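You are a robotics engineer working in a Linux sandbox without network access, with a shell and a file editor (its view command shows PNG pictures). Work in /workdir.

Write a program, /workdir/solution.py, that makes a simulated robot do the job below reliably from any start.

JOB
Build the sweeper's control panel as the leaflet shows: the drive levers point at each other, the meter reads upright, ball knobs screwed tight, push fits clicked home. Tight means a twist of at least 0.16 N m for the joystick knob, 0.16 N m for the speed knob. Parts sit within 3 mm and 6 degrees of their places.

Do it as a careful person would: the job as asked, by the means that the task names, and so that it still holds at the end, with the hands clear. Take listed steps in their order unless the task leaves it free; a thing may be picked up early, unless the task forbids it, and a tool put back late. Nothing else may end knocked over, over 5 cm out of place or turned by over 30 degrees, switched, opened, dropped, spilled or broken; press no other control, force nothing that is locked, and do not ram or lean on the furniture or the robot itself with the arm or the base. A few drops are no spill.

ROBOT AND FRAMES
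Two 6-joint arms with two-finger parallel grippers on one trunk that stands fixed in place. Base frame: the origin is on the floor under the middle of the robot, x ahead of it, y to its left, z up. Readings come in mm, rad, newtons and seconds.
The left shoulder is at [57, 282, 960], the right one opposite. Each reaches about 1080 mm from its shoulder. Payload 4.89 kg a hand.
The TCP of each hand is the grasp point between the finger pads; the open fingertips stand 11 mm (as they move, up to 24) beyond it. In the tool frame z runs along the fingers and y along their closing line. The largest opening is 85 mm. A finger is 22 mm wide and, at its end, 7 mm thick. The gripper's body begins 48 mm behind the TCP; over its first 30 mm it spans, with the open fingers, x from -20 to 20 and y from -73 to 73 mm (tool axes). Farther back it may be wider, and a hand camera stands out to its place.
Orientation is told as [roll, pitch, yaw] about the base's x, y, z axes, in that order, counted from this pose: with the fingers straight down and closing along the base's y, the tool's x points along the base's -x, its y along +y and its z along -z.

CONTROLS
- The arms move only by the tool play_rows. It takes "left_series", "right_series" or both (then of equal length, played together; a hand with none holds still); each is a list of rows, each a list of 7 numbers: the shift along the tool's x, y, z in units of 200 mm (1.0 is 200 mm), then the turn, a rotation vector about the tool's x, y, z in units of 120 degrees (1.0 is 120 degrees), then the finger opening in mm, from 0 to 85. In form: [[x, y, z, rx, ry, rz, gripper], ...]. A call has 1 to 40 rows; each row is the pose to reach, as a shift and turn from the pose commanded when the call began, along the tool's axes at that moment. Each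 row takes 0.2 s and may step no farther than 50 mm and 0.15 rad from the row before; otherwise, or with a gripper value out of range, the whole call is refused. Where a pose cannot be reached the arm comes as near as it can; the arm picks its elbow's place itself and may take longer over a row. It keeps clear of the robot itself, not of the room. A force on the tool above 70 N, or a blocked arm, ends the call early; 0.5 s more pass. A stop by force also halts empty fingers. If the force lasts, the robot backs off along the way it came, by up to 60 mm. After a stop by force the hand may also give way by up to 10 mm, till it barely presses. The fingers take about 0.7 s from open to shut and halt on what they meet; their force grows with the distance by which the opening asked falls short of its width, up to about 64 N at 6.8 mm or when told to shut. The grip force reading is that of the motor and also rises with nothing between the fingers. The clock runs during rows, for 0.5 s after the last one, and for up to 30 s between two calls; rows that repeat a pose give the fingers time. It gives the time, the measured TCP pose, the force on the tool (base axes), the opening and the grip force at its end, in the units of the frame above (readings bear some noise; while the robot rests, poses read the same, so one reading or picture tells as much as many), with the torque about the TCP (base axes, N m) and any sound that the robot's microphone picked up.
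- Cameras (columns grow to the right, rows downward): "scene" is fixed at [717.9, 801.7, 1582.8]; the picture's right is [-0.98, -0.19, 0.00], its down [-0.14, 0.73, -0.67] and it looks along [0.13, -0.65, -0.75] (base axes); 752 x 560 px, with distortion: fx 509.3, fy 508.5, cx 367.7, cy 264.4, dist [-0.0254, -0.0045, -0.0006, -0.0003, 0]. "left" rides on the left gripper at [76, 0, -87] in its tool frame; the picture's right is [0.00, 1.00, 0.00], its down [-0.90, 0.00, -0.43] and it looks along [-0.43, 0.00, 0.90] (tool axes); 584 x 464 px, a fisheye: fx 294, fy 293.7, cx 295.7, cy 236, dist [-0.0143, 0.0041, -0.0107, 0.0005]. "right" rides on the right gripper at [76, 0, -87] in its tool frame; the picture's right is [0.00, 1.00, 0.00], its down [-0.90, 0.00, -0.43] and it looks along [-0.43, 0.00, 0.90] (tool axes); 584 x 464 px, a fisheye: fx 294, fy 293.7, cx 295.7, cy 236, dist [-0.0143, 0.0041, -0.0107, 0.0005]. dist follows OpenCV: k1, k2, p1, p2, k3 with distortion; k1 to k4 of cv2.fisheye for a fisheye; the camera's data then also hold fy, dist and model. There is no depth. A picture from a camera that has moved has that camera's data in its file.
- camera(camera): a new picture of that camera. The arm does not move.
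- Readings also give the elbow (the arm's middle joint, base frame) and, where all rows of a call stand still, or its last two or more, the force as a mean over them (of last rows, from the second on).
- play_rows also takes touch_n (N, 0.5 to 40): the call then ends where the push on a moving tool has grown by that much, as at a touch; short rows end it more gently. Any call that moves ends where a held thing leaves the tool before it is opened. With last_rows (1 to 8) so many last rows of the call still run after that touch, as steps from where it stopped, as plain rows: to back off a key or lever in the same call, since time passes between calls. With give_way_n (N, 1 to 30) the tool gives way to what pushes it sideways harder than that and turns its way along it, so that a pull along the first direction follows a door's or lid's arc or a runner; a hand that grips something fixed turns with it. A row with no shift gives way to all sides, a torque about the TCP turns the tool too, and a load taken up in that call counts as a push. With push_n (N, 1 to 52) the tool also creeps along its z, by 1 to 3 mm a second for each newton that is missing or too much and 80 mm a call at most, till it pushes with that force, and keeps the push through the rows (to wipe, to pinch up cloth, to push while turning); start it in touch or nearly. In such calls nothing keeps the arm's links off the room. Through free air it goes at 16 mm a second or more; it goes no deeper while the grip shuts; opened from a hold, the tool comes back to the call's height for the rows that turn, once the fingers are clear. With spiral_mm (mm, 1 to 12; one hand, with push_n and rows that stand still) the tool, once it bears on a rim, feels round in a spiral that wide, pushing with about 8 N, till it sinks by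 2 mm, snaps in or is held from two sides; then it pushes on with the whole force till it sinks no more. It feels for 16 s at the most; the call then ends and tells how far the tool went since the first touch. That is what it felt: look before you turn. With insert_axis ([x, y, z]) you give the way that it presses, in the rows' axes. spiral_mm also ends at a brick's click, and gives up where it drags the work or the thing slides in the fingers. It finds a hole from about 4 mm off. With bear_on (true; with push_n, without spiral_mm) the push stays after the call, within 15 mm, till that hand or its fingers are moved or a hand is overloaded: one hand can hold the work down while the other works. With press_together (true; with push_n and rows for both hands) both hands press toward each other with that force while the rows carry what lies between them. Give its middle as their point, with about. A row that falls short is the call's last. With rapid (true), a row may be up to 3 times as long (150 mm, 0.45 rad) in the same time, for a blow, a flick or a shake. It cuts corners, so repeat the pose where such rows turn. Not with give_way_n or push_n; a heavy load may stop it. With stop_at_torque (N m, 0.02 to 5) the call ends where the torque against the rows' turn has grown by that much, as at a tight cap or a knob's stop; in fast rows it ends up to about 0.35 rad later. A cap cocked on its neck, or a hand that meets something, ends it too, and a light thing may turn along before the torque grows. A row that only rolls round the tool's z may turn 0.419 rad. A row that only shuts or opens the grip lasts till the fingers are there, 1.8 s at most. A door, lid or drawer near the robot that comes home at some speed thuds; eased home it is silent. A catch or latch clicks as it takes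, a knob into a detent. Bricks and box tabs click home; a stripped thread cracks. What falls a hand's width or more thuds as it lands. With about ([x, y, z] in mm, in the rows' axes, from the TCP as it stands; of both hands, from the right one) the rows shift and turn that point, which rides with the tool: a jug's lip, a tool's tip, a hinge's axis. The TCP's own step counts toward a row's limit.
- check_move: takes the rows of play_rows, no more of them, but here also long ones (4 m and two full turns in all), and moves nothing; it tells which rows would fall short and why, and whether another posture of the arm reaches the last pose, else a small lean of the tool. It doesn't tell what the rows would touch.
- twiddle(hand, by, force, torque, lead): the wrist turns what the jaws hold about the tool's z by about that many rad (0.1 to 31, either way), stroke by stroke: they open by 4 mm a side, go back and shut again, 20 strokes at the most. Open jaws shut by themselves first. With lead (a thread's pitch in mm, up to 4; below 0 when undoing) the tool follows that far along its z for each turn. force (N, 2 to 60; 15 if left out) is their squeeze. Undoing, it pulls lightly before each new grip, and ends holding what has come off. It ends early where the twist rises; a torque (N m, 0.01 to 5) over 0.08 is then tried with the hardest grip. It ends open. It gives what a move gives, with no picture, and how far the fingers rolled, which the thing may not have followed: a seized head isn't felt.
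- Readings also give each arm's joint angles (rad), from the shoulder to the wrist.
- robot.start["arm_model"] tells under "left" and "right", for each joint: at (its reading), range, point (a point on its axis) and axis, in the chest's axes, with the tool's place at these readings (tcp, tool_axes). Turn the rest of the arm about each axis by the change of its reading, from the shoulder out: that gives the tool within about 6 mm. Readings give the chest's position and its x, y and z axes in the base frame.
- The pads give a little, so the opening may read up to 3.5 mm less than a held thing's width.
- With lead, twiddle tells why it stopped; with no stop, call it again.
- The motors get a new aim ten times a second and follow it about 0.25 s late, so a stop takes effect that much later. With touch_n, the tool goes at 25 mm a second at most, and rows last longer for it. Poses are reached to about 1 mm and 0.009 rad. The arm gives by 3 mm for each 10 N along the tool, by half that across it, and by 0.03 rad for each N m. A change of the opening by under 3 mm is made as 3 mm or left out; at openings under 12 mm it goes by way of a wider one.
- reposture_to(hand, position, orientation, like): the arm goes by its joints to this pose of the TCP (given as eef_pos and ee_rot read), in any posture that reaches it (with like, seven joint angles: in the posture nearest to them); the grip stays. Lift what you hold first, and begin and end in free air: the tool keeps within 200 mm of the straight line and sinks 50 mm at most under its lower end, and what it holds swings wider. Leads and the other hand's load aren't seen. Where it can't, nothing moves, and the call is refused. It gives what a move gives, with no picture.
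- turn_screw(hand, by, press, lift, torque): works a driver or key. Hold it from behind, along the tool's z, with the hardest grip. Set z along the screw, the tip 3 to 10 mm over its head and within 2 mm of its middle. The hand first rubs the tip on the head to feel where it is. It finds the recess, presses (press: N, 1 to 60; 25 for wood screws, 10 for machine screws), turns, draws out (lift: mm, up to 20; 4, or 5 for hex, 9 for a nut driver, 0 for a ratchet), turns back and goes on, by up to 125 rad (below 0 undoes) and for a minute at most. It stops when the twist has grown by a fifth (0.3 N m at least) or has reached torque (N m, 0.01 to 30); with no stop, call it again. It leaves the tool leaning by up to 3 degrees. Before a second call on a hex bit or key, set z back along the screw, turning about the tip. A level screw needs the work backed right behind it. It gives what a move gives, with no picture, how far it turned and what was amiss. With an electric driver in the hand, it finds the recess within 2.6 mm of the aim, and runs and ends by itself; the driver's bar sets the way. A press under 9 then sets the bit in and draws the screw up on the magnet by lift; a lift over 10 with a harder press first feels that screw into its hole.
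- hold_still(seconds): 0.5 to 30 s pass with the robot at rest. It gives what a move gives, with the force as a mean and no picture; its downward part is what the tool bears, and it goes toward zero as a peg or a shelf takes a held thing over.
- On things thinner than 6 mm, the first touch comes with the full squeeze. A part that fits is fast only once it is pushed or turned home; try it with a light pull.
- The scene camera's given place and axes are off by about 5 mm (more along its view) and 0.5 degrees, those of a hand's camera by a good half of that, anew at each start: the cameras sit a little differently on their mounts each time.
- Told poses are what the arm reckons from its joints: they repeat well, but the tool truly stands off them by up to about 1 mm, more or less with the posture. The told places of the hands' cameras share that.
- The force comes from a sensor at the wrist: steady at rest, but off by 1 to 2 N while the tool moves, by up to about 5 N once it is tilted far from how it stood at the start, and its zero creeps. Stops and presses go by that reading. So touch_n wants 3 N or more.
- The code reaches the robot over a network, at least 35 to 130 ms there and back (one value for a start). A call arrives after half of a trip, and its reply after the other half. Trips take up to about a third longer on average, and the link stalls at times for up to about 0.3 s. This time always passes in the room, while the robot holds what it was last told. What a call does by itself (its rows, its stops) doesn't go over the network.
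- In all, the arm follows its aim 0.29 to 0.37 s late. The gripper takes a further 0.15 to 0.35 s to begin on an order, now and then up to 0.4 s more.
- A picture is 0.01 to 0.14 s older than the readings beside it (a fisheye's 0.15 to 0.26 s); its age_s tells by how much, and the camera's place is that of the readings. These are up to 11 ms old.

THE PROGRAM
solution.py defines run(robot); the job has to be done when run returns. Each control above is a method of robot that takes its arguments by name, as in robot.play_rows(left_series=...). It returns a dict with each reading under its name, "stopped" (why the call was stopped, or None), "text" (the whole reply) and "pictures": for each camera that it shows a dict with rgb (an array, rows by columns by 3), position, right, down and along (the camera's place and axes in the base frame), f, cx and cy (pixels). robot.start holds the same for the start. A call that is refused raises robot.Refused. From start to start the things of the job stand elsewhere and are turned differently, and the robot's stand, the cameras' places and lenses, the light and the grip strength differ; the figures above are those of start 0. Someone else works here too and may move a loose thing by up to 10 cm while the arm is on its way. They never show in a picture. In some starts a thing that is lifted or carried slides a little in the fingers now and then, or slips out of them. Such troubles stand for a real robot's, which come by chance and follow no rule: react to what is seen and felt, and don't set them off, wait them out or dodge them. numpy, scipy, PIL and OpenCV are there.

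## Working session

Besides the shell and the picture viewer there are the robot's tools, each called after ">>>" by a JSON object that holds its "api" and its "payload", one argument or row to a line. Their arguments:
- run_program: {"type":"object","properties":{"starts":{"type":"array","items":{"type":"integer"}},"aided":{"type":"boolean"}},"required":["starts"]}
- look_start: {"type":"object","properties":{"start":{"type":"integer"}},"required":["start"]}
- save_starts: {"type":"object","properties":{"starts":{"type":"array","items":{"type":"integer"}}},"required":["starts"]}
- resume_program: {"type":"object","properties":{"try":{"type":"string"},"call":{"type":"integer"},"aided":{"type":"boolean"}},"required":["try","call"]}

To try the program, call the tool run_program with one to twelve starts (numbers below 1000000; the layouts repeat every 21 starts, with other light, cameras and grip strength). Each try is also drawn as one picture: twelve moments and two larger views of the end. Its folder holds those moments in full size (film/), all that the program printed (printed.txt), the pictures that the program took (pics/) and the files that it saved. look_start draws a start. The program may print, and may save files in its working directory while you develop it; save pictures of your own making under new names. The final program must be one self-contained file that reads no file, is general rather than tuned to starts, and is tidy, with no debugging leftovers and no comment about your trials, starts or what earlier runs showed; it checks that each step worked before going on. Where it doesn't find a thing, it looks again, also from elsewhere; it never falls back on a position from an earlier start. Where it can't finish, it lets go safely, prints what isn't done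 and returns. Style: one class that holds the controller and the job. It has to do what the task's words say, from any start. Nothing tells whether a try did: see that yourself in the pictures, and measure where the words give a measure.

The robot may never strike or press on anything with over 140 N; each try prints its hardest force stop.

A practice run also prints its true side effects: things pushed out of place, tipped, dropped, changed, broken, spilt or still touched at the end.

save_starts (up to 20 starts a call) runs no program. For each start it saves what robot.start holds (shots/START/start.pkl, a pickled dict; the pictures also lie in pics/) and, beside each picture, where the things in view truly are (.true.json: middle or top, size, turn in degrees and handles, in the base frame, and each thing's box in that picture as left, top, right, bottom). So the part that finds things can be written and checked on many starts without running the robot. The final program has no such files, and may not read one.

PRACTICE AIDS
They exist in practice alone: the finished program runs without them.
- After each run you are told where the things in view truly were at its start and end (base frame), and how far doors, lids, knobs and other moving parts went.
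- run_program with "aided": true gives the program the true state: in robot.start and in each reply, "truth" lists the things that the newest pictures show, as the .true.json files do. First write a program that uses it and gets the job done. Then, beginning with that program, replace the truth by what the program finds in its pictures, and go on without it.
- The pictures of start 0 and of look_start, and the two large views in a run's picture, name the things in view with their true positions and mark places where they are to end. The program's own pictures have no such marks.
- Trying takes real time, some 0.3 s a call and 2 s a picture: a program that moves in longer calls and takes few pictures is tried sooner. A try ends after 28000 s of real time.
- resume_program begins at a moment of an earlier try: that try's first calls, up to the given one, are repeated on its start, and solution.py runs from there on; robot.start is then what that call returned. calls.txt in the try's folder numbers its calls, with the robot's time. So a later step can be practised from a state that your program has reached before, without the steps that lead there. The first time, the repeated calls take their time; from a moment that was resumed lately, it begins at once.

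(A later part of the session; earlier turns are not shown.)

```bash
cd /workdir; wc -l dev/src/*.py dev/h_*.py; cat dev/src/10_head.py dev/src/20_shapes.py
```

```text
    96 dev/src/10_head.py
   197 dev/src/20_shapes.py
   174 dev/src/30_models.py
   235 dev/src/40_pictures.py
    83 dev/src/45_finding.py
    66 dev/src/47_searching.py
   182 dev/src/50_motion.py
   120 dev/src/55_planning.py
   180 dev/src/60_seeing.py
   195 dev/src/70_job.py
    70 dev/h_dev.py
    37 dev/h_exp1.py
    30 dev/h_exp2.py
    21 dev/h_exp3.py
    33 dev/h_exp4.py
    26 dev/h_exp5.py
    19 dev/h_exp6.py
    29 dev/h_exp7.py
    27 dev/h_res.py
     1 dev/h_state.py
    23 dev/h_survey.py
  1844 total
"""Builds the sweeper's control panel in the order of the leaflet.

Lengths are in mm, poses are 4 x 4 matrices. A part's own frame has its origin under its foot, z up and
x along the panel's length once it is fitted. The panel's frame lies in the middle of its top, x to the
robot's right and y away from it.
"""
from functools import lru_cache
from itertools import product
from types import SimpleNamespace as Record

import cv2
import numpy as np
from scipy.ndimage import gaussian_filter1d
from scipy.optimize import least_squares
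from scipy.spatial import ConvexHull
from scipy.spatial.transform import Rotation

HANDS = ("left", "right")
SIDE = dict(left=1, right=-1)
UP = np.array([0.0, 0.0, 1.0])
FINGERS_DOWN = np.diag([-1.0, 1.0, -1.0])
CAMERA = np.array([76.0, 0.0, -87.0])
BENCH_Z = 750.0
PANEL_Z = 790.0
WALL_Y = -772.0
PICK_SLACK = 16.0
DROP_SLACK = 9.0
KNOB_TWIST = 0.26


# ---------------------------------------------------------------- geometry

def unit(v):
    v = np.asarray(v, float)
    return v / np.maximum(np.linalg.norm(v, axis=-1, keepdims=True), 1e-12)


def turn(rotvec):
    return Rotation.from_rotvec(rotvec).as_matrix()


def rotvec_of(R):
    return Rotation.from_matrix(R[:3, :3]).as_rotvec()


def frame(p=(0, 0, 0), R=np.eye(3)):
    T = np.eye(4)
    T[:3, :3], T[:3, 3] = R, p
    return T


def upright(x, y, z, yaw=0.0):
    return frame((x, y, z), turn(UP * yaw))


def inverse(T):
    return frame(-T[:3, :3].T @ T[:3, 3], T[:3, :3].T)


def carry(T, points):
    return np.asarray(points, float) @ T[:3, :3].T + T[:3, 3]


def shifted(T, shift):
    return frame(T[:3, 3] + shift, T[:3, :3])


def yaw_of(T):
    return np.arctan2(T[1, 0], T[0, 0])


def tilt_of(T):
    return np.degrees(np.arccos(np.clip(T[2, 2], -1, 1)))


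def gap(A, B):
    """Distance (mm) and angle (degrees) between two poses."""
    return np.linalg.norm(A[:3, 3] - B[:3, 3]), np.degrees(np.linalg.norm(rotvec_of(inverse(A) @ B)))


def tool_at(p, yaw=0.0, pitch=0.0, roll=0.0):
    """A tool pose; the angles (degrees) are counted from fingers down, pitch leaning them away from the camera."""
    return frame(p, Rotation.from_euler("yxz", [-pitch, roll, yaw], degrees=True).as_matrix() @ FINGERS_DOWN)


def gazing(point, heading, lean, distance):
    """A tool pose whose camera sees a point beside the fingers, looking at this lean (degrees) from straight down."""
    R = tool_at(point, heading, lean - 10)[:3, :3]
    return frame(point - distance * tool_at(point, heading, lean)[:3, 2] - R @ CAMERA, R)


def backed(T, distance):
    """A tool pose drawn back along its fingers."""
    return shifted(T, -distance * T[:3, 2])


# ---------------------------------------------------------------- shapes, as lists of convex solids

def solid(points, colour):
    hull = ConvexHull(points)
    _, first, face = np.unique(np.round(hull.equations, 3) + 0.0, axis=0, return_index=True, return_inverse=True)
    face = face.ravel()
    edges = [(np.delete(hull.simplices[i], k), (face[i], face[j]))
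             for i, row in enumerate(hull.neighbors) for k, j in enumerate(row) if i < j and face[i] != face[j]]
    points = np.asarray(points, float)
    return Record(points=points[hull.vertices], planes=hull.equations[first], colour=colour,
                  ends=points[np.array([e[0] for e in edges])], sides=np.array([e[1] for e in edges]))


def ring(radius, centre, axis=UP, sides=24):
    first = unit(np.cross([0.0, 1.0, 0.0], axis))
    angle = np.arange(sides)[:, None] * 2 * np.pi / sides
    radius = radius / (1 - (np.pi / sides) ** 2 / 3)
    return centre + radius * (np.cos(angle) * first + np.sin(angle) * np.cross(axis, first))


def lathe(colour, *profile, at=(0, 0)):
    """A convex body of revolution from pairs of height and radius."""
    return solid(np.vstack([ring(r, np.array([*at, z], float)) for z, r in profile]), colour)


def drum(colour, radius, low, high, at=(0, 0)):
    return lathe(colour, (low, radius), (high, radius), at=at)


def block(colour, length, width, low, high, at=(0, 0)):
    return solid([[at[0] + a * length / 2, at[1] + b * width / 2, z]
                  for a in (-1, 1) for b in (-1, 1) for z in (low, high)], colour)


def cushion(colour, length, width, low, high, rim):
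    """A block whose edges are taken off by rim."""
    return solid(np.vstack([block(colour, length - 2 * a, width - 2 * b, low + c, high - c).points
                            for a, b, c in rim * (1 - np.eye(3))]), colour)


def ball(colour, radius, middle):
    heights = middle - radius * np.cos(np.linspace(np.arccos(middle / radius), np.pi - 0.1, 13))
    return lathe(colour, *[(z, 1.004 * np.sqrt(radius ** 2 - (z - middle) ** 2)) for z in heights])


def tube(stations):
    """A black tube in the x-z plane through stations of x, z, heading (degrees from upright) and radius."""
    rings = [ring(r, np.array([x, 0.0, z]), np.array([np.sin(np.radians(a)), 0.0, np.cos(np.radians(a))]), 12)
             for x, z, a, r in stations]
    return [solid(np.vstack(pair), "black") for pair in zip(rings, rings[1:])]


def bend(x, z, size, radius, first):
    return [(x - size * np.cos(np.radians(a)), z + size * np.sin(np.radians(a)), a, radius)
            for a in first + np.array([0, 30, 60, 90])]


def hoop(span, height, size, radius):
    """A black handle on two bare pegs."""
    half, peg = span / 2, 29
    return tube([(-half, peg, 0, radius), *bend(size - half, height - size, size, radius, 0),
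                 *bend(half - size, height - size, size, radius, 90), (half, peg, 180, radius)]) + [
        drum("mirror", radius - 0.3, 0, peg, (x, 0)) for x in (-half, half)]


def square_ring(colour, length, width, wall_x, wall_y, low, high, at=(0, 0)):
    return [piece for s in (-1, 1) for piece in (
        block(colour, wall_x, width, low, high, (at[0] + s * (length - wall_x) / 2, at[1])),
        block(colour, length, wall_y, low, high, (at[0], at[1] + s * (width - wall_y) / 2)))]


def shape(*solids):
    starts = np.cumsum([0] + [len(s.planes) for s in solids])
    points, ends = np.vstack([s.points for s in solids]), np.vstack([s.ends for s in solids])
    middle = (points.min(0) + points.max(0)) / 2
    chance = np.random.default_rng(0)
    inside = [chance.dirichlet(np.full(len(s.points), 2 / len(s.points)), 400 // len(solids)) @ s.points for s in solids]
    skin = np.vstack([np.linspace(a, b, int(np.linalg.norm(b - a) / 8) + 2) for a, b in ends])
    return Record(solids=solids, points=points, ends=ends, samples=np.vstack(inside), floor=-np.inf,
                  skin=skin[np.unique(np.round(skin / 7), axis=0, return_index=True)[1]],
                  planes=np.vstack([s.planes for s in solids]), starts=starts[:-1],
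                  sides=np.vstack([s.sides + start for s, start in zip(solids, starts)]),
                  owner=np.concatenate([np.full(len(s.ends), i) for i, s in enumerate(solids)]),
                  colours=np.array([s.colour for s in solids] + [""]),
                  middle=middle, low=points.min(0), high=points.max(0))


def sunk(body, depth):
    """A shape whose lower end is hidden."""
    return Record(**{**vars(body), "floor": depth})


def shining(body):
    """A shape whose mirroring faces count as seen."""
    return Record(**{**vars(body), "colours": np.where(body.colours == "mirror", "shiny", body.colours)})


def patches(body, count=180):
    """Points spread evenly over a shape's surface, with their normals and colours."""
    hulls = [ConvexHull(piece.points) for piece in body.solids]
    corners = np.vstack([hull.points[hull.simplices] for hull in hulls])
    normals = np.vstack([hull.equations[:, :3] for hull in hulls])
    colours = np.repeat(body.colours[:-1], [len(hull.simplices) for hull in hulls])
    area = np.linalg.norm(np.cross(corners[:, 1] - corners[:, 0], corners[:, 2] - corners[:, 0]), axis=1)
    chance = np.random.default_rng(0)
    face = chance.choice(len(area), 30 * count, p=area / area.sum())
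    points = np.einsum("nk,nki->ni", chance.dirichlet(np.ones(3), len(face)), corners[face])
    away, chosen = np.where(distance_to(body, points + 0.03 * normals[face]) > 0, np.inf, 0), []
    while len(chosen) < count:
        chosen.append(away.argmax())
        away = np.minimum(away, np.linalg.norm(points - points[chosen[-1]], axis=1))
    return Record(points=points[chosen], normals=normals[face[chosen]], colours=colours[face[chosen]])


def group(members):
    """One shape made of several (shape, pose) pairs."""
    return shape(*[solid(carry(T, piece.points), piece.colour) for body, T in members for piece in body.solids])


def first_hit(body, eye, rays):
    """For each ray the solid that it meets first (-1 for none), and how far away."""
    slope = (rays @ body.planes[:, :3].T).astype(np.float32)
    slope[np.abs(slope) < 1e-9] = 1e-9
    where = -(body.planes[:, :3] @ eye + body.planes[:, 3]).astype(np.float32) / slope
    enter = np.maximum.reduceat(np.where(slope < 0, where, -np.inf), body.starts, axis=1)
    leave = np.minimum.reduceat(np.where(slope > 0, where, np.inf), body.starts, axis=1)
    enter[(enter > leave) | (enter < 0)] = np.inf
    nearest = enter.min(1)
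    return np.where(np.isfinite(nearest), enter.argmin(1), -1), nearest


def distance_to(body, points):
    """How far the points are from a shape, at the least; below zero inside it."""
    heights = points @ body.planes[:, :3].T + body.planes[:, 3]
    return np.maximum.reduceat(heights, body.starts, axis=1).min(1)


def fingertip(opening):
    """How far the fingertips stand beyond the TCP."""
    return np.sqrt(57.1 ** 2 - (opening / 2 - 4.9) ** 2) - 32.3


def gripper_hulls(opening):
    """Point sets in the tool's frame whose hulls cover the gripper as its camera sees it."""
    tip, half = fingertip(opening), opening / 2

    def slab(x, low, high, z, side):
        return [[a * x, side * y, z] for a in (-1, 1) for y in (low, high)]

    hulls = [np.array(slab(16, -30, 30, -48, 1) + slab(38, -30, 30, -84, 1))]
    for s in (-1, 1):
        hulls.append(np.array(slab(11, half, half + 7.5, tip, s) + slab(11, half, half + 15, tip - 38, s)))
        hulls.append(np.array(slab(14, half + 3, half + 33, tip - 38, s) + slab(20, half + 1, half + 33, tip - 52, s)
                              + slab(20, 8 + half / 4, 68, tip - 78, s)))
    return hulls


def chain(start, end, radius, last_radius=None):
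    """Spheres (x, y, z, radius) along a line."""
    count = int(np.linalg.norm(np.subtract(end, start)) / (1.2 * radius)) + 2
    return np.linspace([*start, radius], [*end, last_radius or radius], count)


@lru_cache
def gripper_spheres(opening):
    """Spheres in the tool's frame that fill the gripper and its camera; the finger pads come second."""
    tip, half, swing = fingertip(opening), opening / 2, 0.8 * (1 - opening / 85)
    joint = 30.6 + 31.7 * np.cos(swing - 0.12), -83 + 31.7 * np.sin(swing - 0.12)
    body = [chain((0, 0, -88), (0, 0, -200), 39), chain((80, -12, -102), (80, 12, -102), 30),
            chain((45, 0, -115), (55, 0, -115), 22), chain((-38, -10, -102), (-38, 10, -102), 22)]
    pads = []
    for s in (-1, 1):
        pads += [chain((x, s * (half + 3.7), tip - 6), (x, s * (half + 6), tip - 33), 3.7, 6) for x in (-7.3, 0, 7.3)]
        for x in (-6, 6):
            corners = [(x, s * (half + 10), tip - 32), (x, s * (half + 25), tip - 51), (x, s * joint[0], joint[1]),
                       (x, s * 30, -83)]
            body += [chain(a, b, 8) for a, b in zip(corners, corners[1:])]
            body.append(chain((2 * x, s * (half + 8), tip - 45), (2 * x, s * 13, -77), 7))
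    return np.vstack(body), np.vstack(pads)


def clearance(spheres, things):
    """The least room between spheres and (shape, pose) pairs, the bench or the wall, counted up to 30 mm."""
    least = min(30.0, (spheres[:, 1:3] - spheres[:, 3:] - (WALL_Y, BENCH_Z)).min())
    for body, T in things:
        local = (spheres[:, :3] - T[:3, 3]) @ T[:3, :3]
        outside = np.maximum(body.low - local, local - body.high).clip(0)
        bound = np.linalg.norm(outside, axis=1) - spheres[:, 3]
        near = bound < max(least, 0)
        if near.any():
            least = min(least, np.maximum(distance_to(body, local[near]) - spheres[near, 3],
                                          np.where(outside[near].any(1), bound[near], -np.inf)).min())
    return least


def placed(T, spheres):
    return np.column_stack([carry(T, spheres[:, :3]), spheres[:, 3]])
```

```bash
cd /workdir; cat dev/src/30_models.py
```

```text
# ---------------------------------------------------------------- the things of the job

# For each colour the least and the most of its tints, and their slack.
COLOURS = {name: np.array(bounds, np.float32) for name, bounds in dict(
    black=((-4, -0.025, -0.025), (-1.05, 0.025, 0.025), (0.3, 0.04, 0.04)),
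    bore=((-4, -0.03, -0.03), (-2.3, 0.03, 0.03), (0.3, 0.05, 0.05)),
    hole=((-4, -0.02, -0.02), (-0.7, 0.04, 0.04), (0.3, 0.05, 0.05)),
    grey=((-0.3, -0.01, -0.01), (0.3, 0.01, 0.01), (0.4, 0.025, 0.025)),
    label=((0.3, -0.01, -0.01), (0.9, 0.01, 0.01), (0.15, 0.03, 0.03)),
    steel=((-0.8, -0.01, -0.01), (-0.25, 0.015, 0.02), (0.2, 0.03, 0.03)),
    metal=((-0.8, -0.015, -0.015), (0.9, 0.015, 0.02), (0.3, 0.025, 0.025)),
    slate=((-0.75, -0.025, -0.035), (-0.2, 0, -0.008), (0.25, 0.02, 0.02)),
    shade=((-1.6, -0.025, -0.035), (-0.2, 0.02, 0.02), (0.25, 0.02, 0.02)),
    shiny=((-1.0, -0.015, -0.015), (1.0, 0.07, 0.08), (0.3, 0.025, 0.025)),
    white=((-0.1, -0.012, -0.012), (0.8, 0.015, 0.015), (0.3, 0.025, 0.025)),
    display=((0.1, -0.05, -0.01), (1.0, 0, 0.03), (0.3, 0.03, 0.03)),
    green=((-1.5, -0.6, 0.02), (0.6, -0.1, 0.4), (0.4, 0.04, 0.06)),
    blue=((-1.5, -0.25, -0.5), (0.4, 0, -0.09), (0.4, 0.06, 0.04)),
    red=((-1.8, 0.22, -0.08), (0.3, 0.8, 0.04), (0.4, 0.06, 0.04)),
    orange=((-1.4, 0.18, 0.09), (0.4, 0.45, 0.26), (0.4, 0.05, 0.03)),
    yellow=((-1.2, 0, 0.19), (0.6, 0.13, 0.55), (0.4, 0.05, 0.05)),
    brass=((-0.9, 0.025, 0.08), (-0.25, 0.06, 0.19), (0.4, 0.025, 0.03)),
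    wood=((-0.9, 0.045, 0.045), (0.4, 0.11, 0.13), (0.4, 0.025, 0.025))).items()}
UNSEEN = ("mirror",)
FAINT = ("shiny", "metal", "white", "slate", "shade", "display", "brass")

SHAPES = dict(
    light=shape(block("black", 22, 38, 0, 22), block("black", 26.2, 44, 22, 31.2), block("green", 18.8, 34.4, 31.2, 35.3)),
    meter=shape(drum("black", 25.8, 0, 24), drum("black", 29.1, 24, 33.2), block("display", 38.6, 22.2, 33.2, 33.5),
                block("red", 8, 4, 33.2, 33.4, (0, 22))),
    horn=shape(drum("black", 10.7, 0, 18), drum("mirror", 14, 18, 27), drum("blue", 10.4, 27, 31.2)),
    lock=shape(drum("mirror", 11.8, 0, 22), drum("mirror", 15.5, 22, 30.8), drum("metal", 15.5, 30.8, 31),
               block("hole", 7.6, 2.6, 31, 31.1)),
    outlet=shape(drum("black", 13.8, 0, 8), drum("mirror", 13.9, 8, 22), drum("black", 17.2, 22, 30),
                 drum("bore", 10.6, 30, 30.1)),
    key=shape(block("brass", 7.2, 2, 0, 15.5), cushion("orange", 23.7, 7.6, 15.5, 41.5, 1.8)),
    cover=shape(drum("shade", 9.5, 0, 9), drum("slate", 15, 9, 19)),
    boot=shape(lathe("black", (0, 26.9), (7.2, 26.9), (11, 19)), lathe("black", (11, 19), (16.3, 22.8), (20, 14.5)),
               lathe("black", (20, 14.5), (24.8, 17.8), (29.5, 11)), lathe("black", (29.5, 11), (37.6, 8.6))),
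    seal=shape(*square_ring("black", 41.8, 57.6, 7.3, 9.3, 0, 10.5)),
    speed=shape(ball("white", 14.7, 12.5)),
    joystick=shape(ball("black", 16.8, 15.2)),
    brake=shape(block("red", 25, 16, 0, 20), cushion("red", 45, 16.5, 20, 34.2, 2.5)),
    broom=shape(drum("yellow", 10, 0, 14), drum("yellow", 15.7, 14, 23.5)),
    lever=shape(block("mirror", 16, 16, 0, 39.5),
                *tube([(0, 39.5, 0, 10.3), *bend(32.4, 89.8, 32.4, 10.3, 0), (130, 122.2, 90, 10.3)]),
                lathe("black", (134, 7.4), (143, 13.2), (150.5, 14.9), (158.5, 13.2), (166.4, 7.4), at=(115, 0))),
    rest=shape(*hoop(104, 99.7, 31.2, 9.4)),
    bar=shape(*hoop(270, 118.7, 30.8, 10.3)))

HOLES = [(-240, 75, 26.4), (-170, 85, 11.3), (100, 85, 11.3), (-170, -85, 11.3), (100, -85, 11.3), (148, -85, 10),
         (252, -85, 10), (-105, -42, 14.4), (-35, -42, 12.4), (35, -42, 11.4)]
PANEL_TOP = shape(block("grey", 570, 240, -40, 0), block("label", 160, 40, 0, 0.05, (-35, 45)),
                  block("hole", 23.4, 39, 0, 0.05, (-245, -5)), *[drum("hole", r, 0, 0.05, (x, y)) for x, y, r in HOLES])
PANEL_BOX = shape(PANEL_TOP.solids[0])
PANEL_STEMS = shape(*[block("steel", 26, 38.5, 0, 5, (x, 0)) for x in (-170, 100)],
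                    lathe("steel", (0, 13), (3, 13), (8, 6), at=(200, -10)), drum("steel", 5, 8, 84, (200, -10)),
                    drum("steel", 4, 84, 98, (200, -10)), drum("steel", 3.8, 0, 38, (165, 85)),
                    drum("steel", 3, 38, 52, (165, 85)), drum("steel", 3.2, 0, 30, (240, 85)),
                    block("steel", 14, 3.5, 0, 44, (-245, -90)))


def holds(point, widths, depth, floor=-np.inf, pitches=(0, 4, 8, 12, 16, 20), rolls=(0,), cost=0.0):
    """Ways to grip a part at a point, as tool poses in its frame.

    widths tells the part's width for each yaw of the tool. The fingertips go up to depth beyond the point, but
    not below the floor.
    """
    found = []
    for (yaw, width), pitch, roll in product(widths.items(), {*pitches, *(-p for p in pitches)}, rolls):
        lean = np.radians(pitch)
        beyond = min(depth, (point[2] - floor - 11 * abs(np.sin(lean))) / np.cos(lean))
        if beyond > 1.5:
            found.append(Record(pose=backed(tool_at(point, yaw, pitch, roll), fingertip(width) - beyond), width=width,
                                point=point,
                                cost=cost + abs(pitch) * (1 if pitch > 0 else 1.3) + abs(roll) / 3))
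    return found


def all_round(width):
    return dict.fromkeys(range(0, 360, 15), width)


def across(width, yaw=0):
    return {yaw: width, yaw + 180: width}


def thumbs(point, openings):
    """Ways to press on a part with the fingertips; openings tells their opening for each yaw of the tool."""
    return [Record(pose=backed(tool_at(point, yaw, pitch), fingertip(opening)), width=opening, cost=abs(pitch))
            for (yaw, opening), pitch in product(openings.items(), (0, 4, -4, 8, -8, 12, -12, 18, -18, 25, -25))]


def kind(name, level, grips, presses=(), fold=0, foot=0.0, hidden=0.0, soft=False):
    """A kind of part.

    level is the height of its outline as seen from above, fold in how many ways it fits (0 for any), foot how
    high over the bench it is supplied, and hidden how much of it is then out of sight.
    """
    return Record(name=name, body=SHAPES[name], level=level, holds=grips, presses=presses, fold=fold, foot=foot,
                  hidden=hidden, soft=soft)


STEEP = (0, 5, 10, 15, 20, 25, 30, 35, 40, 45)
KINDS = {k.name: k for k in [
    kind("light", 33, holds((0, 0, 30), across(26, 90), 9, 23.3) + holds((0, 0, 30), across(44), 9, 23.3, cost=3),
         thumbs((0, 0, 35.3), across(0, 90) | across(0)), 2),
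    kind("meter", 33, holds((0, 0, 32), all_round(58), 10, 25.5), thumbs((0, 0, 33.2), all_round(40)), 1),
    kind("horn", 31, holds((0, 0, 26), all_round(28), 9, 19.3), thumbs((0, 0, 31.2), all_round(0))),
    kind("lock", 31, holds((0, 0, 30), all_round(31), 9, 23.5), thumbs((0, 0, 31), all_round(12)), 2),
    kind("outlet", 28, holds((0, 0, 29), all_round(34), 9, 23.5), thumbs((0, 0, 30), all_round(20))),
    kind("key", 32, holds((0, 0, 31), across(7.6), 12, 18, STEEP), thumbs((0, 0, 41.5), across(0, 90)), 2, 4, 15),
    kind("cover", 17, holds((0, 0, 18), all_round(30), 9, 10.3), thumbs((0, 0, 19), all_round(12))),
    kind("boot", 10, holds((0, 0, 4.5), all_round(54), 6, 1.5, (0, 4)), soft=True),
    kind("seal", 8, [hold for x in (-17.2, 17.2) for hold in holds((x, 0, 9), across(7.3, 90), 9, 3, (0, 4, 8))], fold=2),
    kind("speed", 12.5, holds((0, 0, 12.5), all_round(29), 8, 1.5, (0, 2, 4, 6, 8, 12))),
    kind("joystick", 15, holds((0, 0, 15), all_round(34), 9, 1.5, (0, 2, 4, 6, 8, 12))),
    kind("brake", 30, holds((0, 0, 27), across(16), 12, 5, STEEP) + holds((0, 0, 27), across(45, 90), 9, 5, STEEP, cost=12),
         thumbs((0, 0, 34.2), across(14, 90)), 2),
    kind("broom", 21, holds((0, 0, 19), all_round(31), 10, 3, STEEP[:6]), thumbs((0, 0, 23.5), all_round(12))),
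    kind("lever", 120, holds((0, 0, 84), all_round(20), 14, 40, STEEP + (55, 65))
         + holds((1, 0, 98), across(20), 16, 40, STEEP, (-10, 0, 10), 4)
         + holds((6, 0, 109), across(20), 16, 40, STEEP, (-20, -10, 0, 10, 20), 10), (), 1, 2.3, 38),
    kind("rest", 97, holds((0, 0, 99.7), across(18), 16, pitches=(0, 10, 20), rolls=range(-70, 71, 5)),
         thumbs((0, 0, 109), across(14, 90)), 2, 6, 35),
    kind("bar", 118, [hold for x in (0, -25, 25, -50, 50, -75, 75) for depth in (16, 10) for hold in
                      holds((x, 0, 118.7), across(20), depth, pitches=(0, 10, 20), rolls=range(-70, 71, 5),
                            cost=abs(x) / 5 + 16 - depth)], thumbs((0, 0, 129), across(14, 90)), 2, 6, 28)]}

# What stands in each rack, and the rack itself.
SAGGED = frame(R=turn([0, np.radians(2), 0]))
RACKS = dict(
    left=Record(members=[("lever", upright(0, 0, 2.3) @ SAGGED), ("lever", upright(0, 60, 2.3) @ SAGGED),
                    ("rest", upright(70.5, 120, 6))], body=shape(block("wood", 200, 174, 0, 40, (70, 60))), level=122),
    right=Record(members=[("bar", upright(0, 0, 6)), ("bar", upright(0, 70, 6))],
           body=shape(block("wood", 320, 130, 0, 32, (0, 35))), level=124))
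KEY_BLOCK = shape(block("wood", 50, 50, 0, 18))


def step(name, kind_name, fastening, x, y, z, depth, yaw=0.0, free=0.0):
    """A part's place on the panel; depth is the way from its first touch to its seat.

    free is the end of that way, which it slides by itself, and rest how far short of its seat the hand leaves
    off lowering it.
    """
    return Record(name=name, kind=KINDS[kind_name], fastening=fastening, place=upright(x, y, z, np.radians(yaw)),
                  depth=depth, free=free, rest=free + dict(click=1.4, screw=6.5, plain=0.0)[fastening])


LEAFLET = [
    step("light switch", "light", "click", -245, -5, -22, 22),
    step("meter", "meter", "click", -240, 75, -24, 24),
    step("horn button", "horn", "click", 35, -42, -18, 18),
    step("key switch", "lock", "click", -35, -42, -22, 22),
    step("power outlet", "outlet", "click", -105, -42, -22, 22),
    step("ignition key", "key", "click", -35, -42, -6, 15),
    step("outlet cover", "cover", "click", -105, -42, 0, 9),
    step("joystick boot", "boot", "plain", 200, -10, 0, 98, free=42),
    step("left seal", "seal", "plain", -170, 0, 0, 7, free=3.5),
    step("right seal", "seal", "plain", 100, 0, 0, 7, free=3.5),
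    step("speed knob", "speed", "screw", 165, 85, 40, 12),
    step("joystick knob", "joystick", "screw", 200, -10, 86, 12),
    step("brake handle", "brake", "click", -245, -90, 26, 18),
    step("broom knob", "broom", "click", 240, 85, 18, 12),
    step("right drive lever", "lever", "plain", 100, 0, -31, 38, 180),
    step("left drive lever", "lever", "plain", -170, 0, -31, 38),
    step("hand rest", "rest", "click", 200, -85, -28, 28),
    step("back grab bar", "bar", "click", -35, 85, -27, 27),
    step("front grab bar", "bar", "click", -35, -85, -27, 27)]

# Viewpoints, as x, y toward the hand's side, z, yaw and pitch.
RACK_LOOKS = dict(left=[[(980, 440, 1020, 0, 20), (850, 430, 990)], [(900, 300, 1050, 20, 25), (880, 580, 1050, -15, 25)]],
                  right=[[(980, 230, 1000, 0, 30), (940, 430, 960, 0, 10)], [(900, 100, 1030, 0, 35), (900, 350, 1050, 0, 30)]])
BENCH_LOOKS = dict(left=[(740, 400, 920)], right=[(820, 500, 920), (740, 380, 920)])
```

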